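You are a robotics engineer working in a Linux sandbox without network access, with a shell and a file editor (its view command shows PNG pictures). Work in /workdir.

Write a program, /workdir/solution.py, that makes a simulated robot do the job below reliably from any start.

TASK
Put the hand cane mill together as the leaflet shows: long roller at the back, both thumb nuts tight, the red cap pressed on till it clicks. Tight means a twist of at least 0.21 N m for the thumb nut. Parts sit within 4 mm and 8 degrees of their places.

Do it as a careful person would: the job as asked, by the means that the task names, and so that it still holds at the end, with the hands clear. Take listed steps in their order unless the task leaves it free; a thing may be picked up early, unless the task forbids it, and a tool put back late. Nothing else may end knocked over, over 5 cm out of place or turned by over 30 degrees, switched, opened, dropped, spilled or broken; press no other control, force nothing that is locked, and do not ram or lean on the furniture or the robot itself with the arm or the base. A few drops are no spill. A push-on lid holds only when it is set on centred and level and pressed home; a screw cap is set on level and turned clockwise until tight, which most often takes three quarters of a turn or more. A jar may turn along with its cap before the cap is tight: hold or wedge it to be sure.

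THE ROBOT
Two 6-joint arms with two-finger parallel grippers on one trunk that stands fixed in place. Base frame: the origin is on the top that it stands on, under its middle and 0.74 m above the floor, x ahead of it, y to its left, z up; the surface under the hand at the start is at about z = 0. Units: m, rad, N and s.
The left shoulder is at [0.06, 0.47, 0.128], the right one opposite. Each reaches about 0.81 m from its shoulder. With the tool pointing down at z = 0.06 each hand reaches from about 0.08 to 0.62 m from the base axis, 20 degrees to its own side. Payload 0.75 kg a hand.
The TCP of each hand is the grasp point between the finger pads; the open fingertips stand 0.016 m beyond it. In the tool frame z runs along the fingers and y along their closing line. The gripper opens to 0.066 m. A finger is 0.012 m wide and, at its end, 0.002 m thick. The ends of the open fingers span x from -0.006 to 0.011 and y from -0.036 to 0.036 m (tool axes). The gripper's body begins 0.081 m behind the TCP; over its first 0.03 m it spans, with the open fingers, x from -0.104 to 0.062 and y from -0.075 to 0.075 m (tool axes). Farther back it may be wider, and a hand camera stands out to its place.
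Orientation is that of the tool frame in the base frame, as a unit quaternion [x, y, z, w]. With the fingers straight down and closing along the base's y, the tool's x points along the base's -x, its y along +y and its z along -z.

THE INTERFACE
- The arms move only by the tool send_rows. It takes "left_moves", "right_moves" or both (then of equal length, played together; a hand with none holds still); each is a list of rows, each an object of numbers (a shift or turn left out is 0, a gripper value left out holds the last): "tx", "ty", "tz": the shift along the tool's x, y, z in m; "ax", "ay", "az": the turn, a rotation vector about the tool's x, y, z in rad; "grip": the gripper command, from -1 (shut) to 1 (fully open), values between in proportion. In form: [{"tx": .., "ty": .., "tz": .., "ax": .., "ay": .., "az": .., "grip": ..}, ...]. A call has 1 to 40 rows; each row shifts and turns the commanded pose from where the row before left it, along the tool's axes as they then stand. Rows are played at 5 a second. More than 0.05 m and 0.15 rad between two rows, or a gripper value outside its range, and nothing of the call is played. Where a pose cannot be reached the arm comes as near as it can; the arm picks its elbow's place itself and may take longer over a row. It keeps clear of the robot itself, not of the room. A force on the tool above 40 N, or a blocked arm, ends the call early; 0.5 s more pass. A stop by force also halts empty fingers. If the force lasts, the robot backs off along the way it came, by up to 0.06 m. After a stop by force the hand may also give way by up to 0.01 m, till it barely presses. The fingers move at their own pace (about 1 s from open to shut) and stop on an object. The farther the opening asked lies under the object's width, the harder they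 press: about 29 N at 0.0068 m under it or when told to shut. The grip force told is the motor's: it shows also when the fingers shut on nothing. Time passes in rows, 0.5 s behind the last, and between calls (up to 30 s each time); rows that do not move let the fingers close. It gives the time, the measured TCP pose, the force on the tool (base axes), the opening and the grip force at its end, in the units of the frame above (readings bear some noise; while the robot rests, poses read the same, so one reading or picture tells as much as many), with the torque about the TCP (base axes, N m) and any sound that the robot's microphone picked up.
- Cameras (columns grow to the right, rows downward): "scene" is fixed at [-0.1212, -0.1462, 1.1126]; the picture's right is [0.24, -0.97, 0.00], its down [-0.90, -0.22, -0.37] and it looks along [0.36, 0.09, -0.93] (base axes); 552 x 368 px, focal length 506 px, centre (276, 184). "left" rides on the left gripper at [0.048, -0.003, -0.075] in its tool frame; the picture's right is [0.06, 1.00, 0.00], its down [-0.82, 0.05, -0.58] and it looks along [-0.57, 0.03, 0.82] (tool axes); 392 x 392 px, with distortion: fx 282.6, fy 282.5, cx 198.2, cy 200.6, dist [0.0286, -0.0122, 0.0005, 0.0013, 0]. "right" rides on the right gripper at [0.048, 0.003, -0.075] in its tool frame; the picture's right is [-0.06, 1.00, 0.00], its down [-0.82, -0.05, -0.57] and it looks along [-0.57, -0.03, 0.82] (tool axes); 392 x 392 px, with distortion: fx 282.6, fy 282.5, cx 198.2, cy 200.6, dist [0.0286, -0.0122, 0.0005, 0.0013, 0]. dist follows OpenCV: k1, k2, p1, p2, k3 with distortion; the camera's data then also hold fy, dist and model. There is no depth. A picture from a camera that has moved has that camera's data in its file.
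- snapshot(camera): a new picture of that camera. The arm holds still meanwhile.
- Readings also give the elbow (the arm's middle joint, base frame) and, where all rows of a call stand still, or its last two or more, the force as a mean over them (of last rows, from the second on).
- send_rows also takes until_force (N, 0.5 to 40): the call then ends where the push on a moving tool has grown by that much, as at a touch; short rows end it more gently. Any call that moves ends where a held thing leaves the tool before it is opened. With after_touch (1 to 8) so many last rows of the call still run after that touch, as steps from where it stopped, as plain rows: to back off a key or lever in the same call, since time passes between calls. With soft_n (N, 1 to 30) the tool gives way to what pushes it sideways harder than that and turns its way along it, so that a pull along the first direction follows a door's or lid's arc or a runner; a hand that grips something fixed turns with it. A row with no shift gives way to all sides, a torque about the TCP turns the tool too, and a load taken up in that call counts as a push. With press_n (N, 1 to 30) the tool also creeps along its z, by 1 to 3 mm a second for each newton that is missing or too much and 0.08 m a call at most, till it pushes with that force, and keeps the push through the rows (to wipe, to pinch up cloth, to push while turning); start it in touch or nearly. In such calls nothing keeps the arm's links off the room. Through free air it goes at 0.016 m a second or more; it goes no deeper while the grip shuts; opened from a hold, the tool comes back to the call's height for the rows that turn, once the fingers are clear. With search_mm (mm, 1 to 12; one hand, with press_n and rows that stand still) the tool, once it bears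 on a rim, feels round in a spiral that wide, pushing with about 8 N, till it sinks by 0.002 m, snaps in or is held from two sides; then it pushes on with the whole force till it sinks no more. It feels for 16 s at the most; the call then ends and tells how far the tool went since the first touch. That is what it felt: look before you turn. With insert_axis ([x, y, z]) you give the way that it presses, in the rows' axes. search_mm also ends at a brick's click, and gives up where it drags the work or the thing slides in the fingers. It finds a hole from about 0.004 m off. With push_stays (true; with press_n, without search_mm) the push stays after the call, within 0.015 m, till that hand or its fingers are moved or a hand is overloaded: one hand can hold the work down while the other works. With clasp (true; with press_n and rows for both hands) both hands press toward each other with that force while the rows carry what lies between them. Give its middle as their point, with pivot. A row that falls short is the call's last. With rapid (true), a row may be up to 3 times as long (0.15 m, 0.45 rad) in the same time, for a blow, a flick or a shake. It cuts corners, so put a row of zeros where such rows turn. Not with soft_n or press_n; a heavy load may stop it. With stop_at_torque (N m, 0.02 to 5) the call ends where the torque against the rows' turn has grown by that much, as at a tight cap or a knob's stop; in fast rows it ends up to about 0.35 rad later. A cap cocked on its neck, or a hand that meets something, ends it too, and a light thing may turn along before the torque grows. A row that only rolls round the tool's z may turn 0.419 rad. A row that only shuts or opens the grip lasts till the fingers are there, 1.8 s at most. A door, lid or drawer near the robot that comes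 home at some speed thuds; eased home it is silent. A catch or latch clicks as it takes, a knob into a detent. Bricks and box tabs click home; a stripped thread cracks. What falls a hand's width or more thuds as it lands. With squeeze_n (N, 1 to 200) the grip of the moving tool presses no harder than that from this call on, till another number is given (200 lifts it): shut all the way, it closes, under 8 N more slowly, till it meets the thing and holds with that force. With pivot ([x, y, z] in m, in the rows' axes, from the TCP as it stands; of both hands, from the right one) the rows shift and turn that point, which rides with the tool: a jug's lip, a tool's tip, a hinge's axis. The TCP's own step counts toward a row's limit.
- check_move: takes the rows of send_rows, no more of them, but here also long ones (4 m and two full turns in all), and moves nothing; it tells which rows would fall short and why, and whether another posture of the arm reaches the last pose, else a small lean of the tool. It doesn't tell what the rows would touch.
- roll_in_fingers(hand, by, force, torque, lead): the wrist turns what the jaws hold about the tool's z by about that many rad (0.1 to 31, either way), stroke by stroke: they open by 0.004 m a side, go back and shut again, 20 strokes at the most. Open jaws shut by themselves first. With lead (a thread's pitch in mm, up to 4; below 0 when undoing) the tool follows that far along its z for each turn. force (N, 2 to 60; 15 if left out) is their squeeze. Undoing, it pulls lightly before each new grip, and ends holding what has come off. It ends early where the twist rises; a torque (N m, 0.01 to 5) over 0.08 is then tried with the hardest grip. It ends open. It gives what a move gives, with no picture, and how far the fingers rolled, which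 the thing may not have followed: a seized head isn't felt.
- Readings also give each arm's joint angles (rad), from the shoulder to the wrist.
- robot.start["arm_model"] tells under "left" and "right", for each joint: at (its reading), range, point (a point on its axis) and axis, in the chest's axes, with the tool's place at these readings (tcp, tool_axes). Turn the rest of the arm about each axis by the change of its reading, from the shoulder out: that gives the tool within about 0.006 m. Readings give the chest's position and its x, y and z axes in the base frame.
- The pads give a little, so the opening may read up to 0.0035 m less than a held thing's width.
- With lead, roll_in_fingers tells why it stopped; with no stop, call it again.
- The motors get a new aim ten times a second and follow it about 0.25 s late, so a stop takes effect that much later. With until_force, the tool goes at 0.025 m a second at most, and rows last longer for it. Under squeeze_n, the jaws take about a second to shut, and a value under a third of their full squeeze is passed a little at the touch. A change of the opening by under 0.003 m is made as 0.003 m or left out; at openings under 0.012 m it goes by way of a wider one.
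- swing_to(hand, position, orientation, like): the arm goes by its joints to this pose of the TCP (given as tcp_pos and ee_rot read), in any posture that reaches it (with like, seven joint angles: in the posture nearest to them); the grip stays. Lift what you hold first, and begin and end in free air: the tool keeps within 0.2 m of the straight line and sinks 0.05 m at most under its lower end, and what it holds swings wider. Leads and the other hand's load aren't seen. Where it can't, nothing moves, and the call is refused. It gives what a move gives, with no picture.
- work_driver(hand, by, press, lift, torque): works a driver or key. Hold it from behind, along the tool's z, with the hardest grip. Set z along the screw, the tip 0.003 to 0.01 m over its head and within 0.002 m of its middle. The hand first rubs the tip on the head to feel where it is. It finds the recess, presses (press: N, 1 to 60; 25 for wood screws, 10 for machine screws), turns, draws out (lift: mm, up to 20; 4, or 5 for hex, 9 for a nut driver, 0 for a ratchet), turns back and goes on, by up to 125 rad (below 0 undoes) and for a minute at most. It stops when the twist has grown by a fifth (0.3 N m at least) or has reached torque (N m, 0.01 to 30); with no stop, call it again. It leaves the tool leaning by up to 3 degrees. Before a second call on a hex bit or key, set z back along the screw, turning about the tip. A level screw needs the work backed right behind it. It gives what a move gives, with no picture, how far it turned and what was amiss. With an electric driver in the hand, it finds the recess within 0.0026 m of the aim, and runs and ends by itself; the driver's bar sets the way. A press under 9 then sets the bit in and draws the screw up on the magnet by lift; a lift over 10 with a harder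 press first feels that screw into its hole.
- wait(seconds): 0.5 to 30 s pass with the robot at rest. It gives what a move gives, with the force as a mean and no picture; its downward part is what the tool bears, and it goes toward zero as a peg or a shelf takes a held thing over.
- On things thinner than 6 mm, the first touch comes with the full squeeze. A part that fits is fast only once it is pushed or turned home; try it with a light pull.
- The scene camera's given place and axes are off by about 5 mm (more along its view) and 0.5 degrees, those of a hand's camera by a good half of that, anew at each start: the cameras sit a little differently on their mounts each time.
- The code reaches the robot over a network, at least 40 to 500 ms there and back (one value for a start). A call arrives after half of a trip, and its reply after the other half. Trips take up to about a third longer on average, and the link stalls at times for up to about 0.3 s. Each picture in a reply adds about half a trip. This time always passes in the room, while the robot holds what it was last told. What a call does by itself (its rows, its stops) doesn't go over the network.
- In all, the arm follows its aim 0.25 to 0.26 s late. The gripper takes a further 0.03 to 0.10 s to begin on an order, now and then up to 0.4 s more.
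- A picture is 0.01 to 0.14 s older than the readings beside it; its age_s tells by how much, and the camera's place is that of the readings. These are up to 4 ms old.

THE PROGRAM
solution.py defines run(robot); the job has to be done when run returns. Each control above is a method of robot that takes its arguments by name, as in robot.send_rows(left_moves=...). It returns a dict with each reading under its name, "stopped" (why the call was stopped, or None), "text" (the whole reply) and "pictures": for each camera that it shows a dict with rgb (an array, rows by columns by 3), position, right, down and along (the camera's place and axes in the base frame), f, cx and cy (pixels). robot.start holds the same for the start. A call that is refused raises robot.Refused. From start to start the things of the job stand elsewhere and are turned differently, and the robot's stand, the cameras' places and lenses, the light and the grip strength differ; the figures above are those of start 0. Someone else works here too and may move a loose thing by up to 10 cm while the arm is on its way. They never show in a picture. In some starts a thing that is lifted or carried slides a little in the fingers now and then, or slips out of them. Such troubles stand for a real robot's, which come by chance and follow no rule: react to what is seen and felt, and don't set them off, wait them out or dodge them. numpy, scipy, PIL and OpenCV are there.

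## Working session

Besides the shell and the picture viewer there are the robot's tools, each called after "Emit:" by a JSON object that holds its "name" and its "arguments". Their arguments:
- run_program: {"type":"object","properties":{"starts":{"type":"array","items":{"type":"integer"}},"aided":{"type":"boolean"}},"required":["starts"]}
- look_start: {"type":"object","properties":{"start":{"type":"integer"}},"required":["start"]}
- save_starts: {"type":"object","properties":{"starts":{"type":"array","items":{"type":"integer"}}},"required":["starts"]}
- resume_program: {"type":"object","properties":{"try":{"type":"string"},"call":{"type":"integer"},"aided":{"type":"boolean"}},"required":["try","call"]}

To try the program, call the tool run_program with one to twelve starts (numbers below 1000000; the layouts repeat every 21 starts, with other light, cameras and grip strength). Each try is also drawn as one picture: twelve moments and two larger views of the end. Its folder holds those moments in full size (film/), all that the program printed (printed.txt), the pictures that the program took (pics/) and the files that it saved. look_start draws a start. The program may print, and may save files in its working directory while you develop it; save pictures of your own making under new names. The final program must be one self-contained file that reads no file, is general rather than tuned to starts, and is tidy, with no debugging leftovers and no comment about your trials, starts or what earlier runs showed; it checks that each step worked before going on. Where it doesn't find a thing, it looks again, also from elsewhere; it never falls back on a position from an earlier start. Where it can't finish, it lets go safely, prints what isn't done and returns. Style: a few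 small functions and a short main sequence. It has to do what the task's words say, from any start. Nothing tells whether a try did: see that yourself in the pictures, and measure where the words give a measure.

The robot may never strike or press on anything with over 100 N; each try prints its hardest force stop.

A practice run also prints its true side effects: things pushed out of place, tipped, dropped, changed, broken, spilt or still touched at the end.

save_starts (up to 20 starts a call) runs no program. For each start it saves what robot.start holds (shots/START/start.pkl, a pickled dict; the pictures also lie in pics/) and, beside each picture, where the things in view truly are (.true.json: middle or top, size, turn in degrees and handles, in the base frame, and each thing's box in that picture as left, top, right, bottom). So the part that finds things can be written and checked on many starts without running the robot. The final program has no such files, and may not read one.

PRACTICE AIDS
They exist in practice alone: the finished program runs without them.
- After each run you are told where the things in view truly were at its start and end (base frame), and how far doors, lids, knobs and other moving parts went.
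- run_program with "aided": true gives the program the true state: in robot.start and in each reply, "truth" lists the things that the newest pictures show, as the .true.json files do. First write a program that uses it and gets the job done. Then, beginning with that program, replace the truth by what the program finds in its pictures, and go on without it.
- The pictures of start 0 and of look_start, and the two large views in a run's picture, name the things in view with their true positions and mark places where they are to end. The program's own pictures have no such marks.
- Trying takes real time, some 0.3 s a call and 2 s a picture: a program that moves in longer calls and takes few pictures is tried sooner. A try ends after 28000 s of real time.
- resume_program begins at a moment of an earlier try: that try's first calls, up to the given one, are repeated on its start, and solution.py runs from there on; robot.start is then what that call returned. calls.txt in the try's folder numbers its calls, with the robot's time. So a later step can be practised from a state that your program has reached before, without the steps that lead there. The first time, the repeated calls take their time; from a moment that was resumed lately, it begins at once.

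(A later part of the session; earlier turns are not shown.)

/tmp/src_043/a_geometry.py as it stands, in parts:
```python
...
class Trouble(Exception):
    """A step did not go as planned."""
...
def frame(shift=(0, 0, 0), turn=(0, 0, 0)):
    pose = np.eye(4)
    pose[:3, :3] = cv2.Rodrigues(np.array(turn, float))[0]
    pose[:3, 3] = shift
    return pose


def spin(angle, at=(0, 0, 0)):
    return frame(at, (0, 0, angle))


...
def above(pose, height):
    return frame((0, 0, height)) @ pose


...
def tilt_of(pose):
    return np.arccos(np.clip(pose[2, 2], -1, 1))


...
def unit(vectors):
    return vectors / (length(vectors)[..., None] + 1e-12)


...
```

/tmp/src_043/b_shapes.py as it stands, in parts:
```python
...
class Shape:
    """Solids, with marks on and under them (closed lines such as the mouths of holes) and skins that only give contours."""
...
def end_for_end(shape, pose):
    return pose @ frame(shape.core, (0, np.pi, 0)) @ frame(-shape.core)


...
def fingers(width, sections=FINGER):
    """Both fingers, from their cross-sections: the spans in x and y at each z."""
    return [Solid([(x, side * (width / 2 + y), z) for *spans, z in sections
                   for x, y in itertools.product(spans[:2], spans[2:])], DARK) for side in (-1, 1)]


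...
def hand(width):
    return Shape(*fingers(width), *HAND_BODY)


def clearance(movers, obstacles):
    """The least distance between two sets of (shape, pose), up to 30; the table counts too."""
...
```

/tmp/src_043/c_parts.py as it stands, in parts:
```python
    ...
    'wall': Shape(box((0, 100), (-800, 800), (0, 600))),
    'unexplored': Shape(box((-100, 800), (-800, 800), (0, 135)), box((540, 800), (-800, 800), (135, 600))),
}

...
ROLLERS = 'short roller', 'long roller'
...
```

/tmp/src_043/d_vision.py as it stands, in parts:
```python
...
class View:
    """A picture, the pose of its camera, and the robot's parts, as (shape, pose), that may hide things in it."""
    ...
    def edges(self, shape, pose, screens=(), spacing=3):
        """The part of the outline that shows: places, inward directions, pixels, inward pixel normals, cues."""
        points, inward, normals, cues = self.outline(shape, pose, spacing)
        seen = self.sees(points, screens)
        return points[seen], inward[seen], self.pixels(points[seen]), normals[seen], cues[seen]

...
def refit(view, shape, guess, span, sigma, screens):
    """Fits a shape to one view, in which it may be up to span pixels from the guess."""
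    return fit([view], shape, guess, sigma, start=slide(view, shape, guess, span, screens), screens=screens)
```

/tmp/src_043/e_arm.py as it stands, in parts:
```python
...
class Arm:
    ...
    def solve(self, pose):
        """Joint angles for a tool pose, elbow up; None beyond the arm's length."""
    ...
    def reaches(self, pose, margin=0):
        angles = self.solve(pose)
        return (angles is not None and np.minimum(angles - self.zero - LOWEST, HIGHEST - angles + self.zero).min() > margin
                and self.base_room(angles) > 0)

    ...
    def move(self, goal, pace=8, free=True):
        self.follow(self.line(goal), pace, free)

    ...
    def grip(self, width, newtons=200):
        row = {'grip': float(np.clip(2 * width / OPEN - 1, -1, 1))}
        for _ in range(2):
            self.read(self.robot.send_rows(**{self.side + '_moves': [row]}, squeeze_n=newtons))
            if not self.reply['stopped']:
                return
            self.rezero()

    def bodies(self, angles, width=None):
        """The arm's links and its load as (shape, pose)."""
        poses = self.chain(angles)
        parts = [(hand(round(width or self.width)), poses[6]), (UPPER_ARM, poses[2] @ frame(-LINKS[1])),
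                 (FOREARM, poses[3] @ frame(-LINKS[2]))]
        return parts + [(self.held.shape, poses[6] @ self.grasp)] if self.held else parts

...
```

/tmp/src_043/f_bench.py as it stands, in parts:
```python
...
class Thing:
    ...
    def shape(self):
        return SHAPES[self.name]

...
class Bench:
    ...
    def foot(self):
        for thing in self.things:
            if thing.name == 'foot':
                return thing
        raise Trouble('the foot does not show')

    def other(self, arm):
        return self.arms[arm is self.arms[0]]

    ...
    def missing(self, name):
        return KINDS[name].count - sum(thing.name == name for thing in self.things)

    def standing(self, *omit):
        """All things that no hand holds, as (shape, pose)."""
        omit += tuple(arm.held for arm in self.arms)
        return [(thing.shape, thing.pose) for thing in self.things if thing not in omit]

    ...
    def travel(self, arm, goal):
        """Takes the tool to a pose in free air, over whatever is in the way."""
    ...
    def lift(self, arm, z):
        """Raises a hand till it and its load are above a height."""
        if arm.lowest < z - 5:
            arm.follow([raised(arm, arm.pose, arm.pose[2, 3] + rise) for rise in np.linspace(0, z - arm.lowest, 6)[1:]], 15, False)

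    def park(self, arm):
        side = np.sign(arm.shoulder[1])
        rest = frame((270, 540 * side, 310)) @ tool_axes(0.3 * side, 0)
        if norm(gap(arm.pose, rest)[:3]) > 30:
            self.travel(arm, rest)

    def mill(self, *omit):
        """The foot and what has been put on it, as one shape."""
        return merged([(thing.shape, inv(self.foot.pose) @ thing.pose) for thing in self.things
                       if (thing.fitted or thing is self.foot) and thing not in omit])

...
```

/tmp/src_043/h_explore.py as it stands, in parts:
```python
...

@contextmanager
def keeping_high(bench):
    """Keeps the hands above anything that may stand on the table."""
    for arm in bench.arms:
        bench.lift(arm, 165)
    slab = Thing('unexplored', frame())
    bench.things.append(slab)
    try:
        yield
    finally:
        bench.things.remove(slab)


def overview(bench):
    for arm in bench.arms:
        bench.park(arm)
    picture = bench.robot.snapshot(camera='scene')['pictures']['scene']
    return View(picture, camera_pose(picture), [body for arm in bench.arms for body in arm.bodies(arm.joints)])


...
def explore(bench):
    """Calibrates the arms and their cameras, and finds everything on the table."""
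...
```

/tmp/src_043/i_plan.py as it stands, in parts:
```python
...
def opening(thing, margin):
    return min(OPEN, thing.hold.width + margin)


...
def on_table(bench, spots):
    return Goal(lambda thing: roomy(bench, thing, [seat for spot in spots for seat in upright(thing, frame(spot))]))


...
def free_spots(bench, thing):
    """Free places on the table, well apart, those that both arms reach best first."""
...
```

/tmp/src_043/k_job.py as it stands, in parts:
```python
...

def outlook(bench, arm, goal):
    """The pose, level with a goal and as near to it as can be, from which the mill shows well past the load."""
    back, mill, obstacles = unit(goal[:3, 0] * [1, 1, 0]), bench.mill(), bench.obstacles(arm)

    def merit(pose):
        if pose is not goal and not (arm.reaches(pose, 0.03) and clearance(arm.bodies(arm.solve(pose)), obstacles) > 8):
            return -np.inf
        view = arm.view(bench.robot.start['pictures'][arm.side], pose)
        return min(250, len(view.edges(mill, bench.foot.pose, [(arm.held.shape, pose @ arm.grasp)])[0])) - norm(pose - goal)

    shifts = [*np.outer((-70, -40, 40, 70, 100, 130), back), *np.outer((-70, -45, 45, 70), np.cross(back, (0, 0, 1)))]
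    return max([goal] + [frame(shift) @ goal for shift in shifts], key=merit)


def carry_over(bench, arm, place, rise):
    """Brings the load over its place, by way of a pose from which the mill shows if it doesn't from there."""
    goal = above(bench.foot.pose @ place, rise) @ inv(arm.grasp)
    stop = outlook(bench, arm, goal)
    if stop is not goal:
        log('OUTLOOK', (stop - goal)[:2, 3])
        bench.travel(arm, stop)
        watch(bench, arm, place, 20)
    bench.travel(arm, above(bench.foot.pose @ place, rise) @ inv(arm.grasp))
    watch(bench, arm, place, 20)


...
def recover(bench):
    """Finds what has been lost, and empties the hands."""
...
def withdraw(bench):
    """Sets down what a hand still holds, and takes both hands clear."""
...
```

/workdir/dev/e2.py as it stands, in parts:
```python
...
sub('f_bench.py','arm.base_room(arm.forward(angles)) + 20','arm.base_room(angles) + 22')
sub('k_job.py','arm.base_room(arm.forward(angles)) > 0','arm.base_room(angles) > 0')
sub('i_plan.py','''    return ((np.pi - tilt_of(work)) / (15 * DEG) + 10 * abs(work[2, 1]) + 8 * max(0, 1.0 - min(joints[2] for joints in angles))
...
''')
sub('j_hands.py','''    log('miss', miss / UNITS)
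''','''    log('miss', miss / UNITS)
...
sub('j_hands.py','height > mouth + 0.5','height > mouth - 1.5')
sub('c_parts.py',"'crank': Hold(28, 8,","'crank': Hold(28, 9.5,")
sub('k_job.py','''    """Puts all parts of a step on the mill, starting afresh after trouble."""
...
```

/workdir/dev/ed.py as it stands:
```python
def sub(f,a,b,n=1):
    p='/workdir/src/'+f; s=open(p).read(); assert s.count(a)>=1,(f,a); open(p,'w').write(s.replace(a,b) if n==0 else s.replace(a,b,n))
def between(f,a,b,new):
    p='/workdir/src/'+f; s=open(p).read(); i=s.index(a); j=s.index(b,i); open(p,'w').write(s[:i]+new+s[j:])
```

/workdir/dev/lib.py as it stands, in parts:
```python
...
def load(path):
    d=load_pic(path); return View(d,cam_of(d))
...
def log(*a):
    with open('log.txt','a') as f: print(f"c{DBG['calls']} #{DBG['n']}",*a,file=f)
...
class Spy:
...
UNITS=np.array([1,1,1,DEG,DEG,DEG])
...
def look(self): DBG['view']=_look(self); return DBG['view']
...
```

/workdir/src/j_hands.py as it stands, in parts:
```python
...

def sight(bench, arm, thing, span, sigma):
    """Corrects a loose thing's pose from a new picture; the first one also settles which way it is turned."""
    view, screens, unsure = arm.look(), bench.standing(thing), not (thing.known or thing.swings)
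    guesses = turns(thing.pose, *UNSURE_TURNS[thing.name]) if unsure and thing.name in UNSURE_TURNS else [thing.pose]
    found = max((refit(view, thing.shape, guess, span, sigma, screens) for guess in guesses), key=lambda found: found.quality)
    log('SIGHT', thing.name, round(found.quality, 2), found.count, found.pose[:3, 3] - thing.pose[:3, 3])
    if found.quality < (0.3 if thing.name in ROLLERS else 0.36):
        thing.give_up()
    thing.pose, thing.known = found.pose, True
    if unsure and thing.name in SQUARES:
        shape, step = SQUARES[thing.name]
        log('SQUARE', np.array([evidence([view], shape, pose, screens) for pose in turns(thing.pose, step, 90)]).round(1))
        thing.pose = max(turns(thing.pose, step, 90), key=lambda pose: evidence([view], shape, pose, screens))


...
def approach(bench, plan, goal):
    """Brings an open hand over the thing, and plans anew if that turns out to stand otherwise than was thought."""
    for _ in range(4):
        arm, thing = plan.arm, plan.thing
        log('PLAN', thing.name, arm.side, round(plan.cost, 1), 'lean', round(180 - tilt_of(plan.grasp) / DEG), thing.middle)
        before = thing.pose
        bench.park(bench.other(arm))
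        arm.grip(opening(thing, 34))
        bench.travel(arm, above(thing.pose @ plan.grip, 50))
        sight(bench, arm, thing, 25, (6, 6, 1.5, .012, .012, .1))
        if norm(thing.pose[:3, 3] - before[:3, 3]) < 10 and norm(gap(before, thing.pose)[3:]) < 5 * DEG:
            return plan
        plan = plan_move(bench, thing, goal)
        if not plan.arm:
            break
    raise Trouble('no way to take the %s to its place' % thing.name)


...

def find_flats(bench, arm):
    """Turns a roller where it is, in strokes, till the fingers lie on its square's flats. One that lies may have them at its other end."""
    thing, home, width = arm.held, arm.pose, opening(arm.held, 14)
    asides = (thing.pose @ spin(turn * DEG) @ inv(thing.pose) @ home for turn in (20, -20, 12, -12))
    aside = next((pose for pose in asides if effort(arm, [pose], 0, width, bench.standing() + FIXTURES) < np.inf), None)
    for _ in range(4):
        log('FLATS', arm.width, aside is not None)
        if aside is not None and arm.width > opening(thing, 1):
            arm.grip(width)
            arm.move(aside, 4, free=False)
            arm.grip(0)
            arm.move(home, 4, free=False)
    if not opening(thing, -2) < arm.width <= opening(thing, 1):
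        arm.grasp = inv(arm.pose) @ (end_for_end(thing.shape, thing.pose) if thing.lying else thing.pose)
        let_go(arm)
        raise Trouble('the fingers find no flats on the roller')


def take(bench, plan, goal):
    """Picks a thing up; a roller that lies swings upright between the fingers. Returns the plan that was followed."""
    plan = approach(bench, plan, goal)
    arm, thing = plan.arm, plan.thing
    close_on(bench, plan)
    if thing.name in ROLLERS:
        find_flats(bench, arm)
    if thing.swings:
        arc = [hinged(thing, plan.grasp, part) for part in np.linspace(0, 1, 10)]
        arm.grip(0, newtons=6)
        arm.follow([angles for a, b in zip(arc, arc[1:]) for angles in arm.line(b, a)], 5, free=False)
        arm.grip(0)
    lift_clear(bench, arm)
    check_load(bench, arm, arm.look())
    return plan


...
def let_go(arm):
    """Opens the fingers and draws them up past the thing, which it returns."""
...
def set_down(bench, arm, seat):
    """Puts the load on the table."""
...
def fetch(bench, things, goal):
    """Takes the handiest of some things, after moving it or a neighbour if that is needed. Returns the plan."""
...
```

View /tmp/a.png

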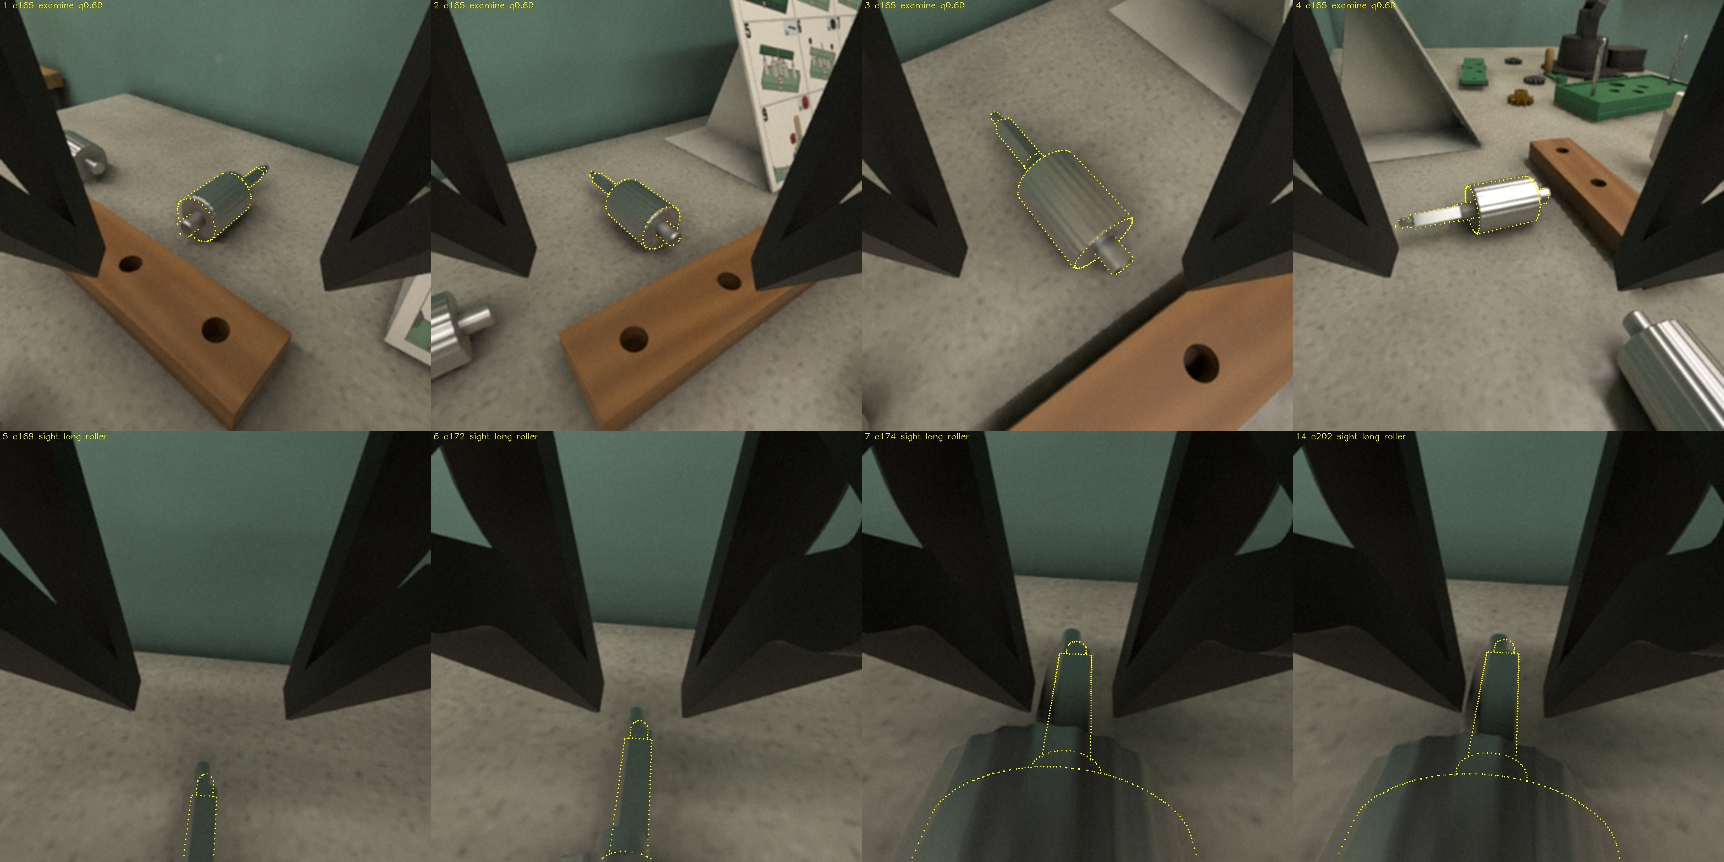

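```bash
cd /workdir/dev; export OMP_NUM_THREADS=1 OPENBLAS_NUM_THREADS=1; python3 - <<'E'
from ed import *
between('j_hands.py','def find_flats','def take(','''def roll_aside(bench, arm):
    """Rolls a roller that lies by an eighth of a turn, to the side with more room, with the fingers loosely round its end."""
    thing, obstacles = arm.held, bench.standing() + FIXTURES
    shifts = [frame(way * unit(np.cross(thing.pose[:3, 2], (0, 0, 1)))) for way in (-17, 17) ]
    shift = max(shifts, key=lambda shift: arm.reaches(shift @ arm.pose) and clearance(
        [(thing.shape, above(shift @ thing.pose, 30)), (thing.shape, above(shift @ thing.pose, 8)), (hand(17), shift @ arm.pose)], obstacles))
    arm.grip(opening(thing, 6.5))
    arm.move(shift @ arm.pose, 2, free=False)
    arm.grip(0)
    thing.pose = shift @ thing.pose


def check_flats(bench, arm):
    """Lets a roller go unless the fingers get onto its square's flats: then it is turned otherwise, or lies the other way round."""
    thing = arm.held
    log('FLATS', arm.width)
    if thing.lying and opening(thing, 1) < arm.width < opening(thing, 3.8):
        roll_aside(bench, arm)
        log('FLATS', arm.width)
    if not opening(thing, -2) < arm.width <= opening(thing, 1):
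        pose = end_for_end(thing.shape, thing.pose) if thing.lying else thing.pose @ spin(45 * DEG)
        let_go(arm)
        thing.pose, thing.known = pose, True
        raise Trouble('the fingers find no flats on the roller')


''')
sub('j_hands.py','find_flats(bench, arm)','check_flats(bench, arm)')
E
cat > t45.py <<'E'
from lib import *
def recs(path):
    with open(path,'rb') as f:
        while True:
            try: yield pickle.load(f)
            except EOFError: return
L=pickle.load(open('lying.pkl','rb'))
for p in sorted(glob.glob('../runs/044_start*/views.pkl')):
    for r in recs(p):
        if r['kind']=='sight':
            t=r['things'][r['thing']]
            if t['name'] in ROLLERS and 1<tilt_of(t['pose'])<2.3: L.append((p.split('/')[2],r))
def mk(r):
    pic,cam=r['view']; return View(pic,cam,[(Shape(*fingers(r['width'])),r['pose'])])
for n,r in L:
    t=r['things'][r['thing']]; v=mk(r); sh=SHAPES[t['name']]
    scr=[(SHAPES[o['name']],o['pose']) for k,o in enumerate(r['things']) if k!=r['thing']]
    if r['span']==25: pose=first=old=r['before'][0]; print()
    F=[refit(v,sh,pose@frame((0,0,z)),r['span'],r['sigma'],scr) for z in (0,-3,3,-6,6)]
    f=max(F,key=lambda f:f.quality-0.05*(f is not F[0])); pose=f.pose
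    g=refit(v,sh,old,r['span'],r['sigma'],scr); old=g.pose
    print(n,t['name'],r['span'],'old',round(g.quality,2),g.count,gap(first,old)[:3].round(1),'new',round(f.quality,2),f.count,gap(first,pose)[:3].round(1),np.array([x.quality for x in F]))
E
python3 t45.py
```

```text
040_start34 short roller 25 old 0.68 275 [-1.   2.5  0.4] new 0.68 275 [-1.   2.5  0.4] [0.68 0.7  0.7  0.7  0.57]
040_start34 short roller 8 old 0.66 253 [-1.2  2.7  0.2] new 0.66 253 [-1.2  2.7  0.2] [0.66 0.67 0.64 0.66 0.56]
040_start34 short roller 8 old 0.63 240 [-1.9  3.3 -0.4] new 0.63 240 [-1.9  3.3 -0.4] [0.63 0.58 0.52 0.5  0.51]

040_start34 long roller 25 old 0.48 62 [ 0.5  0.4 -9.4] new 0.48 62 [ 0.5  0.4 -9.4] [0.48 0.45 0.4  0.4  0.4 ]
040_start34 long roller 8 old 0.24 148 [  1.1   0.4 -10.9] new 0.32 151 [ 1.  -0.2 -7.5] [0.24 0.19 0.32 0.21 0.3 ]

040_start34 long roller 25 old 0.35 109 [ 0.2 -0.1 -2.6] new 0.48 89 [ 0.1 -1.3 -9.6] [0.35 0.42 0.38 0.48 0.35]
040_start34 long roller 8 old 0.32 205 [-0.4 -1.1 -1.3] new 0.26 195 [-0.2 -1.4 -9.7] [0.26 0.27 0.27 0.28 0.26]
040_start34 long roller 8 old 0.43 205 [-1.5 -0.6 -0.7] new 0.46 212 [-1.7 -0.9 -3.1] [0.35 0.38 0.45 0.42 0.46]

040_start34 long roller 25 old 0.59 149 [ 0.4  2.3 -0.7] new 0.73 119 [-1.1 -0.2 -3.6] [0.59 0.73 0.43 0.68 0.58]
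040_start34 long roller 8 old 0.76 209 [ 0.1  1.  -0.9] new 0.7 210 [-1.3  0.4 -2.6] [0.7  0.49 0.74 0.41 0.39]
040_start34 long roller 8 old 0.8 224 [-0.5  0.6 -1.4] new 0.8 223 [-0.4  0.6 -2. ] [0.8  0.64 0.78 0.54 0.57]

041_start40 short roller 25 old 0.65 286 [ 2.5 -1.   0. ] new 0.65 286 [ 2.5 -1.   0. ] [0.65 0.57 0.49 0.58 0.48]
041_start40 short roller 8 old 0.56 198 [ 2.9 -1.3 -0.3] new 0.56 198 [ 2.9 -1.3 -0.3] [0.56 0.58 0.58 0.4  0.32]
041_start40 short roller 8 old 0.7 226 [ 2.5 -1.2 -0.3] new 0.7 226 [ 2.5 -1.2 -0.3] [0.7  0.71 0.69 0.44 0.36]

041_start42 short roller 25 old 0.66 261 [ 3.2  1.7 -5.2] new 0.66 261 [ 3.2  1.7 -5.2] [0.66 0.65 0.65 0.65 0.22]
041_start42 short roller 8 old 0.66 219 [ 3.6  2.1 -5.5] new 0.66 219 [ 3.6  2.1 -5.5] [0.66 0.67 0.66 0.66 0.33]
041_start42 short roller 8 old 0.59 225 [ 3.5  2.3 -5.1] new 0.59 225 [ 3.5  2.3 -5.1] [0.59 0.59 0.6  0.44 0.51]

041_start43 short roller 25 old 0.53 116 [ 0.4 -1.1 -2.5] new 0.62 118 [ 0.6 -2.2 -2.2] [0.53 0.55 0.58 0.58 0.62]
041_start43 short roller 8 old 0.54 127 [ 0.9 -1.1 -2.4] new 0.7 124 [ 2.8 -2.2  0.1] [0.58 0.51 0.7  0.26 0.19]
041_start43 short roller 8 old 0.87 165 [ 3.5 -0.5 -1. ] new 0.88 165 [ 3.2 -1.   0. ] [0.88 0.7  0.81 0.67 0.71]

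041_start43 long roller 25 old 0.36 63 [ 0.3  0.9 -4.2] new 0.45 62 [ 0.  -1.9 -4.7] [0.36 0.38 0.41 0.45 0.3 ]
041_start43 long roller 8 old 0.46 117 [ 0.1  0.9 -3.8] new 0.41 109 [-0.  -0.1 -5.2] [0.41 0.44 0.38 0.42 0.32]
041_start43 long roller 8 old 0.54 225 [ 0.8  0.4 -3.9] new 0.52 226 [ 0.7  0.6 -4.4] [0.52 0.38 0.53 0.41 0.38]

041_start45 short roller 25 old 0.54 113 [ 0.3 -0.3  0.1] new 0.54 113 [ 0.3 -0.3  0.1] [0.54 0.4  0.4  0.33 0.41]
041_start45 short roller 8 old 0.48 172 [ 0.7 -0.6 -0.3] new 0.48 172 [ 0.7 -0.6 -0.3] [0.48 0.45 0.18 0.24 0.12]
041_start45 short roller 8 old 0.46 192 [ 1.8 -0.2 -0.8] new 0.46 192 [ 1.8 -0.2 -0.8] [0.46 0.29 0.42 0.39 0.35]

041_start47 short roller 25 old 0.71 158 [ 1.1 -0.5 -0.4] new 0.71 158 [ 1.1 -0.5 -0.4] [0.71 0.71 0.7  0.63 0.71]
041_start47 short roller 8 old 0.68 181 [ 1.6 -0.4 -0.2] new 0.68 181 [ 1.6 -0.4 -0.2] [0.68 0.67 0.69 0.39 0.35]
041_start47 short roller 8 old 0.78 236 [ 1.5 -0.4 -0.1] new 0.78 236 [ 1.5 -0.4 -0.1] [0.78 0.54 0.75 0.42 0.44]

041_start49 short roller 25 old 0.49 169 [0.4 1.9 1.8] new 0.49 169 [0.4 1.9 1.8] [0.49 0.52 0.49 0.47 0.5 ]
041_start49 short roller 8 old 0.43 191 [0.7 1.5 1.8] new 0.43 191 [0.7 1.5 1.8] [0.43 0.42 0.43 0.26 0.24]
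041_start49 short roller 8 old 0.45 240 [1.1 1.3 2.1] new 0.45 240 [1.1 1.3 2.1] [0.45 0.31 0.22 0.23 0.25]

041_start50 short roller 25 old 0.66 279 [ 2.6 -0.9  0.1] new 0.66 279 [ 2.6 -0.9  0.1] [0.66 0.65 0.69 0.64 0.59]
041_start50 short roller 8 old 0.69 256 [ 3.1 -1.1 -0.8] new 0.69 256 [ 3.1 -1.1 -0.8] [0.69 0.71 0.69 0.49 0.49]
041_start50 short roller 8 old 0.62 254 [ 3.  -1.5 -1.5] new 0.62 254 [ 3.  -1.5 -1.5] [0.62 0.57 0.51 0.6  0.5 ]

042_start52 short roller 25 old 0.54 145 [-0.5  1.8  1.4] new 0.54 145 [-0.5  1.8  1.4] [0.54 0.54 0.55 0.54 0.55]
042_start52 short roller 8 old 0.58 170 [-0.2  2.3  1.3] new 0.58 170 [-0.2  2.3  1.3] [0.58 0.58 0.58 0.21 0.17]
042_start52 short roller 8 old 0.55 178 [0.1 2.  1.7] new 0.64 177 [0.5 1.5 2.5] [0.55 0.42 0.64 0.45 0.35]

042_start52 long roller 25 old 0.43 202 [ 0.6  0.5 -1.2] new 0.43 202 [ 0.6  0.5 -1.2] [0.43 0.47 0.45 0.43 0.37]
042_start52 long roller 8 old 0.44 231 [ 0.7  0.5 -1.2] new 0.44 231 [ 0.7  0.5 -1.2] [0.44 0.21 0.44 0.14 0.12]
042_start52 long roller 8 old 0.48 300 [ 0.8  0.5 -1. ] new 0.48 300 [ 0.8  0.5 -1. ] [0.48 0.19 0.47 0.22 0.14]

042_start52 long roller 25 old 0.44 205 [ 0.   0.4 -1.5] new 0.44 205 [ 0.   0.4 -1.5] [0.44 0.44 0.42 0.4  0.39]
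042_start52 long roller 8 old 0.38 230 [-0.1  0.7 -1.4] new 0.38 230 [-0.1  0.7 -1.4] [0.38 0.41 0.4  0.19 0.17]
042_start52 long roller 8 old 0.46 303 [-0.2  0.7 -1.4] new 0.46 303 [-0.2  0.7 -1.4] [0.46 0.18 0.4  0.23 0.16]

042_start55 short roller 25 old 0.68 288 [-0.9  2.4  1.6] new 0.68 288 [-0.9  2.4  1.6] [0.68 0.68 0.66 0.64 0.57]
042_start55 short roller 8 old 0.63 268 [-1.1  2.2  1.4] new 0.63 268 [-1.1  2.2  1.4] [0.63 0.63 0.63 0.55 0.52]
042_start55 short roller 8 old 0.7 269 [-1.3  1.5  1.1] new 0.7 269 [-1.3  1.5  1.1] [0.7  0.6  0.54 0.48 0.55]

042_start55 long roller 25 old 0.38 79 [ 0.2  0.  -2.7] new 0.46 64 [  0.2   0.3 -10.3] [0.38 0.39 0.38 0.46 0.36]
042_start55 long roller 8 old 0.44 110 [ 0.4  0.4 -3. ] new 0.49 100 [ -0.2   0.7 -10.2] [0.49 0.4  0.46 0.38 0.43]
042_start55 long roller 8 old 0.47 236 [-0.8  1.7 -3.6] new 0.48 226 [-2.1  2.  -4.4] [0.38 0.3  0.42 0.27 0.48]

042_start55 long roller 25 old 0.72 86 [ 0.1  1.7 -0.7] new 0.72 86 [ 0.1  1.7 -0.7] [0.72 0.71 0.72 0.69 0.69]
042_start55 long roller 8 old 0.64 142 [ 0.2  1.5 -0. ] new 0.64 142 [ 0.2  1.5 -0. ] [0.64 0.65 0.66 0.63 0.38]
042_start55 long roller 8 old 0.59 242 [0.9 2.3 0.3] new 0.59 242 [0.9 2.3 0.3] [0.59 0.62 0.54 0.46 0.48]

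042_start61 short roller 25 old 0.71 283 [ 2.5  0.1 -0.1] new 0.71 283 [ 2.5  0.1 -0.1] [0.71 0.71 0.7  0.62 0.52]
042_start61 short roller 8 old 0.64 197 [ 2.7  0.1 -0.6] new 0.64 197 [ 2.7  0.1 -0.6] [0.64 0.62 0.64 0.63 0.36]
042_start61 short roller 8 old 0.71 235 [ 2.7 -0.  -0.7] new 0.71 235 [ 2.7 -0.  -0.7] [0.71 0.74 0.64 0.4  0.38]

044_start43 long roller 25 old 0.7 198 [ 1.5  0.6 -0.8] new 0.7 198 [ 1.5  0.6 -0.8] [0.7  0.68 0.62 0.55 0.71]
044_start43 long roller 8 old 0.72 224 [2.4 0.6 0.1] new 0.72 224 [2.4 0.6 0.1] [0.72 0.66 0.73 0.5  0.38]
044_start43 long roller 8 old 0.71 297 [2.6 0.3 0.1] new 0.71 297 [2.6 0.3 0.1] [0.71 0.37 0.4  0.51 0.34]

044_start43 short roller 25 old 0.5 159 [-0.6 -0.6 -1.9] new 0.5 159 [-0.6 -0.6 -1.9] [0.5  0.5  0.49 0.49 0.51]
044_start43 short roller 8 old 0.51 180 [-0.7 -0.5 -1.8] new 0.51 180 [-0.7 -0.5 -1.8] [0.51 0.53 0.51 0.18 0.28]
044_start43 short roller 8 old 0.57 237 [-1.7 -0.5 -1.3] new 0.57 237 [-1.7 -0.5 -1.3] [0.57 0.52 0.54 0.22 0.28]

044_start43 short roller 25 old 0.68 276 [ 0.8  1.  -3.5] new 0.68 276 [ 0.8  1.  -3.5] [0.68 0.68 0.67 0.68 0.67]
044_start43 short roller 8 old 0.64 195 [ 1.9  1.1 -3.8] new 0.64 195 [ 1.9  1.1 -3.8] [0.64 0.63 0.65 0.65 0.51]
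044_start43 short roller 8 old 0.75 223 [ 1.8  1.  -3.3] new 0.75 223 [ 1.8  1.  -3.3] [0.75 0.64 0.71 0.39 0.56]

044_start52 long roller 25 old 0.47 207 [-0.   0.1 -1.4] new 0.53 212 [ 0.1  4.6 -1.4] [0.47 0.52 0.53 0.43 0.53]
044_start52 long roller 8 old 0.45 228 [ 0.   0.3 -1.2] new 0.53 234 [-0.1  4.6 -1.2] [0.53 0.25 0.52 0.33 0.27]
044_start52 long roller 8 old 0.46 307 [-0.2  0.2 -1.2] new 0.45 322 [-0.3  4.2 -1.2] [0.45 0.3  0.26 0.25 0.24]

044_start52 long roller 25 old 0.43 201 [ 0.3 -0.  -0.9] new 0.5 108 [ -0.2   2.8 -14.7] [0.43 0.42 0.46 0.5  0.48]
044_start52 long roller 8 old 0.46 231 [ 0.5  0.2 -1.1] new 0.5 121 [ -0.1   3.8 -14.3] [0.5  0.38 0.48 0.34 0.26]
044_start52 long roller 8 old 0.46 313 [ 0.2  0.4 -1.1] new 0.48 180 [ -0.1   3.9 -13.8] [0.48 0.37 0.45 0.38 0.23]

044_start52 short roller 25 old 0.74 261 [-0.8  0.2 -1.3] new 0.74 261 [-0.8  0.2 -1.3] [0.74 0.74 0.74 0.74 0.56]
044_start52 short roller 8 old 0.66 206 [-1.   0.2 -1.5] new 0.66 206 [-1.   0.2 -1.5] [0.66 0.67 0.68 0.68 0.47]
044_start52 short roller 8 old 0.65 221 [-0.4  0.7 -0.8] new 0.65 221 [-0.4  0.7 -0.8] [0.65 0.53 0.6  0.41 0.6 ]

044_start52 short roller 25 old 0.19 157 [-0.5  3.7  8.5] new 0.43 142 [ 0.2 -6.7 -8.5] [0.19 0.39 0.21 0.43 0.21]

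044_start55 long roller 25 old 0.44 63 [ 0.1 -0.6 -5.6] new 0.44 63 [ 0.1 -0.6 -5.6] [0.44 0.43 0.43 0.37 0.37]
044_start55 long roller 8 old 0.39 128 [ 0.1 -0.7 -7.1] new 0.44 111 [ -0.7  -0.7 -10.1] [0.39 0.42 0.34 0.44 0.38]
044_start55 long roller 8 old 0.29 328 [ 0.2 -0.1 -6.7] new 0.27 339 [ -0.8  -0.2 -10.1] [0.27 0.25 0.28 0.23 0.28]

044_start55 long roller 25 old 0.43 70 [-0.  -0.2 -6. ] new 0.43 70 [-0.  -0.2 -6. ] [0.43 0.44 0.44 0.44 0.36]
044_start55 long roller 8 old 0.39 121 [-0.4  0.1 -6.7] new 0.46 103 [ -0.6  -0.2 -11.7] [0.39 0.42 0.39 0.46 0.38]
044_start55 long roller 8 old 0.29 331 [-0.2  0.5 -6. ] new 0.26 332 [  0.    0.3 -11.4] [0.26 0.24 0.28 0.29 0.3 ]

044_start55 long roller 25 old 0.48 70 [ 0.1 -1.5 -7. ] new 0.48 70 [ 0.1 -1.5 -7. ] [0.48 0.42 0.39 0.43 0.37]
044_start55 long roller 8 old 0.39 136 [ 0.1 -1.4 -7.5] new 0.39 136 [ 0.1 -1.4 -7.5] [0.39 0.37 0.31 0.39 0.33]
044_start55 long roller 8 old 0.21 332 [ 0.5 -1.  -7.9] new 0.41 313 [ 0.2 -1.2 -0.9] [0.21 0.22 0.37 0.22 0.41]

044_start55 short roller 25 old 0.68 170 [ 1.   2.2 -1.8] new 0.68 170 [ 1.   2.2 -1.8] [0.68 0.68 0.41 0.68 0.45]
044_start55 short roller 8 old 0.68 188 [ 1.3  2.4 -1.7] new 0.68 188 [ 1.3  2.4 -1.7] [0.68 0.68 0.67 0.18 0.27]
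044_start55 short roller 8 old 0.71 254 [ 1.7  2.6 -2.1] new 0.71 254 [ 1.7  2.6 -2.1] [0.71 0.56 0.37 0.29 0.3 ]

044_start55 short roller 25 old 0.68 291 [ 0.4 -3.1 -0.5] new 0.68 291 [ 0.4 -3.1 -0.5] [0.68 0.64 0.66 0.33 0.66]
044_start55 short roller 8 old 0.64 202 [ 0.4 -3.4 -0.2] new 0.64 202 [ 0.4 -3.4 -0.2] [0.64 0.63 0.64 0.5  0.41]
044_start55 short roller 8 old 0.67 242 [ 0.  -3.4 -0.2] new 0.67 242 [ 0.  -3.4 -0.2] [0.67 0.5  0.65 0.52 0.34]

044_start70 short roller 25 old 0.5 281 [-2.8  0.7  0.2] new 0.5 281 [-2.8  0.7  0.2] [0.5  0.51 0.46 0.53 0.38]
044_start70 short roller 8 old 0.52 192 [-3.9  0.4 -0.6] new 0.52 192 [-3.9  0.4 -0.6] [0.52 0.52 0.43 0.45 0.33]
044_start70 short roller 8 old 0.65 227 [-4.7  0.4 -0.4] new 0.65 227 [-4.7  0.4 -0.4] [0.65 0.64 0.52 0.46 0.41]

044_start70 short roller 25 old 0.41 166 [ 0.5 -1.9 -6.5] new 0.55 165 [ 0.8 -5.5 -6.3] [0.41 0.55 0.35 0.54 0.23]
044_start70 short roller 8 old 0.45 192 [ 0.4 -4.  -6.1] new 0.56 183 [ 1.4 -5.8 -6.2] [0.56 0.55 0.56 0.24 0.3 ]
044_start70 short roller 8 old 0.62 262 [ 0.5 -3.7 -6. ] new 0.58 261 [ 0.4 -5.1 -6.1] [0.58 0.37 0.57 0.32 0.36]
```

```bash
cd /workdir/dev; export OMP_NUM_THREADS=1 OPENBLAS_NUM_THREADS=1; python3 - <<'E'
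from ed import *
between('k_job.py','def outlook(','def carry_over(','')
sub('k_job.py','stop = outlook(bench, arm, goal)','stop = outlook(bench, arm, goal, bench.mill(), bench.foot.pose)')
sub('j_hands.py','def sight(bench','''def outlook(bench, arm, goal, shape, pose):
    """The tool's pose, level with a goal and as near to it as can be, from which a shape shows well past fingers and load."""
    back, obstacles = unit(goal[:3, 0] * [1, 1, 0]), bench.obstacles(arm)

    def merit(stop):
        if stop is not goal and not (arm.reaches(stop, 0.03) and clearance(arm.bodies(arm.solve(stop)), obstacles) > 8):
            return -np.inf
        view = arm.view(bench.robot.start['pictures'][arm.side], stop)
        return min(250, len(view.edges(shape, pose, [(arm.held.shape, stop @ arm.grasp)] if arm.held else ())[0])) - norm(stop - goal)

    shifts = [*np.outer((-70, -40, 40, 70, 100, 130), back), *np.outer((-70, -45, 45, 70), np.cross(back, (0, 0, 1)))]
    return max([goal] + [frame(shift) @ goal for shift in shifts], key=merit)


def sight(bench''')
sub('j_hands.py','''        before = thing.pose
        bench.park(bench.other(arm))
        arm.grip(opening(thing, 34))
        bench.travel(arm, above(thing.pose @ plan.grip, 50))
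        sight(bench, arm, thing, 25, (6, 6, 1.5, .012, .012, .1))
        if norm(thing.pose[:3, 3] - before[:3, 3]) < 10 and norm(gap(before, thing.pose)[3:]) < 5 * DEG:
            return plan
''','''        before, over = thing.pose, above(thing.pose @ plan.grip, 50)
        bench.park(bench.other(arm))
        arm.grip(opening(thing, 34))
        stop = outlook(bench, arm, over, thing.shape, thing.pose) if thing.swings else over
        log('OUTLOOK', (stop - over)[:2, 3])
        bench.travel(arm, stop)
        sight(bench, arm, thing, 25, (6, 6, 1.5, .012, .012, .1))
        if norm(thing.pose[:3, 3] - before[:3, 3]) < 10 and norm(gap(before, thing.pose)[3:]) < 5 * DEG:
            if stop is not over:
                bench.travel(arm, above(thing.pose @ plan.grip, 50))
            return plan
''')
sub('c_parts.py',"""    'unexplored': Shape(box((-100, 800), (-800, 800), (0, 135)), box((540, 800), (-800, 800), (135, 600))),
""","""    'unexplored table': Shape(box((-100, 800), (-800, 800), (0, 135))),
    'unexplored back': Shape(box((540, 800), (-800, 800), (135, 600))),
""")
between('h_explore.py','@contextmanager','def overview','''@contextmanager
def keeping_high(bench):
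    """Keeps the hands above anything that may stand on the table, and off its back till the leaflet has been found there."""
    for arm in bench.arms:
        bench.lift(arm, 165)
    zones = [Thing('unexplored table', frame())] + [Thing('unexplored back', frame())] * bench.missing('leaflet')
    bench.things += zones
    try:
        yield
    finally:
        bench.things = [thing for thing in bench.things if thing not in zones]


''')
sub('j_hands.py','for way in (-17, 17) ]','for way in (-17, 17)]')
E
grep -n "unexplored" ../src/* *.py | cut -c1-140
cat > exp_flats.py <<'E'
import lib
from lib import *
_s=lib.sight
def sight(bench,arm,thing,span,sigma):
    first=not thing.known and not thing.lying and not getattr(thing,'spoilt',0) and thing.name in ROLLERS
    _s(bench,arm,thing,span,sigma)
    if first: thing.spoilt=1; thing.pose=thing.pose@spin(42*DEG); log('SPOILT')
lib.sight=sight
_c=lib.check_flats
def check_flats(bench,arm):
    if arm.held.lying and 8<arm.width<13.8:
        for k in range(2 if arm.width>11 else 1):
            w=arm.width; lib.roll_aside(bench,arm); t=arm.held; v=arm.look()
            f=lib.refit(v,t.shape,t.pose,20,(4,4,2,.02,.02,.1),bench.standing())
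            log('ROLLED',w,'->',arm.width,round(f.quality,2),gap(t.pose@frame(t.shape.core),f.pose@frame(t.shape.core))/UNITS)
    _c(bench,arm)
lib.check_flats=check_flats
def body(robot):
    b=Bench(robot); lib.explore(b)
    rollers=[t for t in b.things if t.name in ROLLERS]
    for t in rollers:
        if t.lying: t.spoilt=1
        if t.lying and t.name=='short roller': t.pose=end_for_end(t.shape,t.pose)
    for t in sorted(rollers,key=lambda t:not t.lying)[:2]:
        for k in range(4):
            try:
                lib.recover(b); log('=====',t.name,t.lying,t.middle)
                goal=on_table(b,free_spots(b,t)[:6])
                plan=lib.fetch(b,[t],goal)
                log('HELD',plan.arm.width); print(t.name,'held',plan.arm.width,'try',k)
                lib.set_down(b,plan.arm,plan.seat); break
            except (Trouble,robot.Refused) as e:
                print('trouble',t.name,e); log('TROUBLE',e)
    withdraw(b)
def run(robot):
    try: body(Spy(robot))
    except Exception:
        import traceback; log('CRASH',traceback.format_exc()); print(traceback.format_exc())
E
python3 -c "import exp_flats"
```

```text
../src/c_parts.py:58:    'unexplored table': Shape(box((-100, 800), (-800, 800), (0, 135))),
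../src/c_parts.py:59:    'unexplored back': Shape(box((540, 800), (-800, 800), (135, 600))),
../src/h_explore.py:17:    zones = [Thing('unexplored table', frame())] + [Thing('unexplored back', frame())] * bench.missing('leaflet')
t13.py:2:b,D=load_survey(RUNS[0]); b.things=[Thing('unexplored',frame()),Thing('leaflet',frame((520,0,0)))]; a=b.arms[0]; a.zero*=0; pic=D['
```

Emit:
{"name": "run_program", "arguments": {"starts": [70,55,52,43]}}

```text
start 70: the program ran to its end; ended at 444 s after 182 calls; force stops 0; side effects: none; picture: runs/045_start70/film.png
truly, at the start (base frame, m): mill foot middle [0.195, 0.151, 0.061], turned -77.0 degrees; bush middle [0.616, 0.307, 0.011], turned 84.0 degrees; long roller middle [0.537, 0.369, 0.07], turned 99.0 degrees; drive gear middle [0.394, -0.093, 0.012], turned -85.0 degrees; bush middle [0.3, 0.524, 0.011], turned -110.0 degrees; short roller middle [0.507, 0.459, 0.022], turned 91.0 degrees; gear middle [0.401, 0.007, 0.008], turned 172.0 degrees; bush middle [0.192, 0.373, 0.011], turned -9.0 degrees; short roller middle [0.443, 0.148, 0.052], turned 178.0 degrees; gear middle [0.097, -0.315, 0.008], turned 149.0 degrees; spacer middle [0.544, 0.414, 0.01], turned 92.0 degrees; spacer middle [0.394, 0.582, 0.034], turned -125.0 degrees; strainer cup middle [0.379, 0.127, 0.015], turned 30.0 degrees; bearing plate middle [0.433, -0.26, 0.018], turned -91.0 degrees; crank middle [0.301, -0.282, 0.032], turned 38.0 degrees; thumb nut middle [0.116, -0.108, 0.008], turned 118.0 degrees
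truly, at the end (base frame, m): mill foot middle [0.195, 0.151, 0.061], turned -77.0 degrees; bush middle [0.616, 0.307, 0.011], turned 84.0 degrees; long roller middle [0.119, 0.039, 0.07], turned 65.0 degrees; drive gear middle [0.394, -0.093, 0.012], turned -85.0 degrees; bush middle [0.3, 0.524, 0.011], turned -110.0 degrees; short roller middle [0.079, 0.101, 0.052], turned -89.0 degrees; gear middle [0.401, 0.007, 0.008], turned 172.0 degrees; bush middle [0.192, 0.373, 0.011], turned -9.0 degrees; short roller middle [0.443, 0.148, 0.052], turned 178.0 degrees; gear middle [0.097, -0.315, 0.008], turned 149.0 degrees; spacer middle [0.544, 0.414, 0.01], turned 92.0 degrees; spacer middle [0.394, 0.582, 0.034], turned -125.0 degrees; strainer cup middle [0.379, 0.127, 0.015], turned 30.0 degrees; bearing plate middle [0.433, -0.26, 0.018], turned -91.0 degrees; crank middle [0.301, -0.282, 0.032], turned 38.0 degrees; thumb nut middle [0.116, -0.108, 0.008], turned 118.0 degrees
short roller held 9.5 try 0
trouble long roller the fingers find no flats on the roller
long roller held 9.5 try 1

start 55: the program ran to its end; ended at 612 s after 257 calls; force stops 0; side effects: none; picture: runs/045_start55/film.png
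truly, at the start (base frame, m): mill foot middle [0.134, -0.182, 0.061], turned 9.0 degrees; bush middle [0.129, -0.014, 0.011], turned 124.0 degrees; long roller middle [0.522, 0.12, 0.022], turned 92.0 degrees; drive gear middle [0.34, -0.227, 0.012], turned 87.0 degrees; bush middle [0.2, 0.149, 0.011], turned 19.0 degrees; short roller middle [0.469, 0.311, 0.022], turned 177.0 degrees; gear middle [0.248, -0.364, 0.008], turned 100.0 degrees; bush middle [0.25, 0.236, 0.011], turned 120.0 degrees; short roller middle [0.273, 0.085, 0.052], turned -50.0 degrees; gear middle [0.216, -0.587, 0.008], turned 35.0 degrees; spacer middle [0.184, -0.001, 0.034], turned -38.0 degrees; spacer middle [0.117, 0.189, 0.034], turned -78.0 degrees; strainer cup middle [0.083, 0.141, 0.015], turned -12.0 degrees; bearing plate middle [0.373, -0.444, 0.018], turned -105.0 degrees; crank middle [0.183, -0.387, 0.032], turned -90.0 degrees; thumb nut middle [0.11, -0.342, 0.008], turned -102.0 degrees
truly, at the end (base frame, m): mill foot middle [0.134, -0.182, 0.061], turned 9.0 degrees; bush middle [0.129, -0.014, 0.011], turned 124.0 degrees; long roller middle [0.316, 0.002, 0.07], turned -58.0 degrees; drive gear middle [0.34, -0.227, 0.012], turned 87.0 degrees; bush middle [0.2, 0.149, 0.011], turned 19.0 degrees; short roller middle [0.158, 0.062, 0.052], turned -168.0 degrees; gear middle [0.248, -0.364, 0.008], turned 100.0 degrees; bush middle [0.25, 0.236, 0.011], turned 120.0 degrees; short roller middle [0.273, 0.085, 0.052], turned -50.0 degrees; gear middle [0.216, -0.587, 0.008], turned 35.0 degrees; spacer middle [0.184, -0.001, 0.034], turned -38.0 degrees; spacer middle [0.117, 0.189, 0.034], turned -78.0 degrees; strainer cup middle [0.083, 0.141, 0.015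], turned -12.0 degrees; bearing plate middle [0.373, -0.444, 0.018], turned -105.0 degrees; crank middle [0.183, -0.387, 0.032], turned -90.0 degrees; thumb nut middle [0.11, -0.342, 0.008], turned -102.0 degrees
long roller held 9.6 try 0
trouble short roller the short roller is not where it should be
short roller held 9.6 try 1

start 52: the program ran to its end; ended at 653 s after 246 calls; force stops 0; side effects: none; picture: runs/045_start52/film.png
truly, at the start (base frame, m): mill foot middle [0.209, 0.06, 0.061], turned -87.0 degrees; bush middle [0.334, 0.152, 0.011], turned -72.0 degrees; long roller middle [0.51, 0.429, 0.022], turned -110.0 degrees; drive gear middle [0.115, -0.242, 0.012], turned -118.0 degrees; bush middle [0.415, 0.089, 0.011], turned 112.0 degrees; short roller middle [0.617, 0.448, 0.022], turned -93.0 degrees; gear middle [0.384, 0.013, 0.008], turned -66.0 degrees; bush middle [0.289, 0.275, 0.011], turned -82.0 degrees; short roller middle [0.42, 0.247, 0.052], turned -13.0 degrees; gear middle [0.379, -0.383, 0.008], turned -30.0 degrees; spacer middle [0.275, 0.443, 0.034], turned 9.0 degrees; spacer middle [0.182, 0.29, 0.034], turned 165.0 degrees; strainer cup middle [0.053, 0.29, 0.015], turned 94.0 degrees; bearing plate middle [0.403, -0.204, 0.018], turned -89.0 degrees; crank middle [0.205, -0.367, 0.032], turned 145.0 degrees; thumb nut middle [0.254, -0.153, 0.008], turned -51.0 degrees
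truly, at the end (base frame, m): mill foot middle [0.209, 0.06, 0.061], turned -87.0 degrees; bush middle [0.334, 0.152, 0.011], turned -72.0 degrees; long roller middle [0.059, 0.162, 0.07], turned -170.0 degrees; drive gear middle [0.115, -0.242, 0.012], turned -118.0 degrees; bush middle [0.415, 0.089, 0.011], turned 112.0 degrees; short roller middle [0.341, 0.08, 0.052], turned -138.0 degrees; gear middle [0.384, 0.013, 0.008], turned -66.0 degrees; bush middle [0.289, 0.275, 0.011], turned -82.0 degrees; short roller middle [0.42, 0.247, 0.052], turned -13.0 degrees; gear middle [0.379, -0.383, 0.008], turned -30.0 degrees; spacer middle [0.275, 0.443, 0.034], turned 9.0 degrees; spacer middle [0.182, 0.29, 0.034], turned 165.0 degrees; strainer cup middle [0.053, 0.29, 0.015], turned 94.0 degrees; bearing plate middle [0.403, -0.204, 0.018], turned -89.0 degrees; crank middle [0.205, -0.367, 0.032], turned 145.0 degrees; thumb nut middle [0.254, -0.153, 0.008], turned -51.0 degrees
long roller held 9.5 try 0
trouble short roller the fingers find no flats on the roller
short roller held 9.5 try 1
trouble short roller the left arm stopped short
short roller held 9.5 try 2

start 43: the program ran to its end; ended at 509 s after 202 calls; force stops 0; side effects: none; picture: runs/045_start43/film.png
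truly, at the start (base frame, m): mill foot middle [0.212, -0.112, 0.061], turned -84.0 degrees; bush middle [0.397, -0.045, 0.011], turned 10.0 degrees; long roller middle [0.461, 0.248, 0.022], turned -90.0 degrees; drive gear middle [0.302, -0.479, 0.012], turned 140.0 degrees; bush middle [0.182, 0.156, 0.011], turned -172.0 degrees; short roller middle [0.442, 0.331, 0.052], turned -112.0 degrees; gear middle [0.384, -0.121, 0.008], turned -29.0 degrees; bush middle [0.264, 0.073, 0.011], turned 95.0 degrees; short roller middle [0.224, 0.205, 0.022], turned -91.0 degrees; gear middle [0.306, -0.666, 0.008], turned 79.0 degrees; spacer middle [0.148, 0.266, 0.034], turned 138.0 degrees; spacer middle [0.423, 0.023, 0.034], turned 89.0 degrees; strainer cup middle [0.07, 0.056, 0.015], turned -153.0 degrees; bearing plate middle [0.435, -0.409, 0.018], turned -95.0 degrees; crank middle [0.122, -0.61, 0.032], turned 62.0 degrees; thumb nut middle [0.187, -0.366, 0.008], turned -159.0 degrees
truly, at the end (base frame, m): mill foot middle [0.212, -0.112, 0.061], turned -84.0 degrees; bush middle [0.397, -0.045, 0.011], turned 10.0 degrees; long roller middle [0.16, 0.078, 0.07], turned -164.0 degrees; drive gear middle [0.302, -0.479, 0.012], turned 140.0 degrees; bush middle [0.182, 0.156, 0.011], turned -172.0 degrees; short roller middle [0.442, 0.331, 0.052], turned -112.0 degrees; gear middle [0.384, -0.121, 0.008], turned -29.0 degrees; bush middle [0.264, 0.073, 0.011], turned 95.0 degrees; short roller middle [0.057, 0.159, 0.052], turned 104.0 degrees; gear middle [0.306, -0.666, 0.008], turned 79.0 degrees; spacer middle [0.148, 0.266, 0.034], turned 138.0 degrees; spacer middle [0.423, 0.023, 0.034], turned 89.0 degrees; strainer cup middle [0.07, 0.056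, 0.015], turned -153.0 degrees; bearing plate middle [0.435, -0.409, 0.018], turned -95.0 degrees; crank middle [0.122, -0.61, 0.032], turned 62.0 degrees; thumb nut middle [0.187, -0.366, 0.008], turned -159.0 degrees
long roller held 9.6 try 0
trouble short roller the fingers find no flats on the roller
short roller held 9.6 try 1
```

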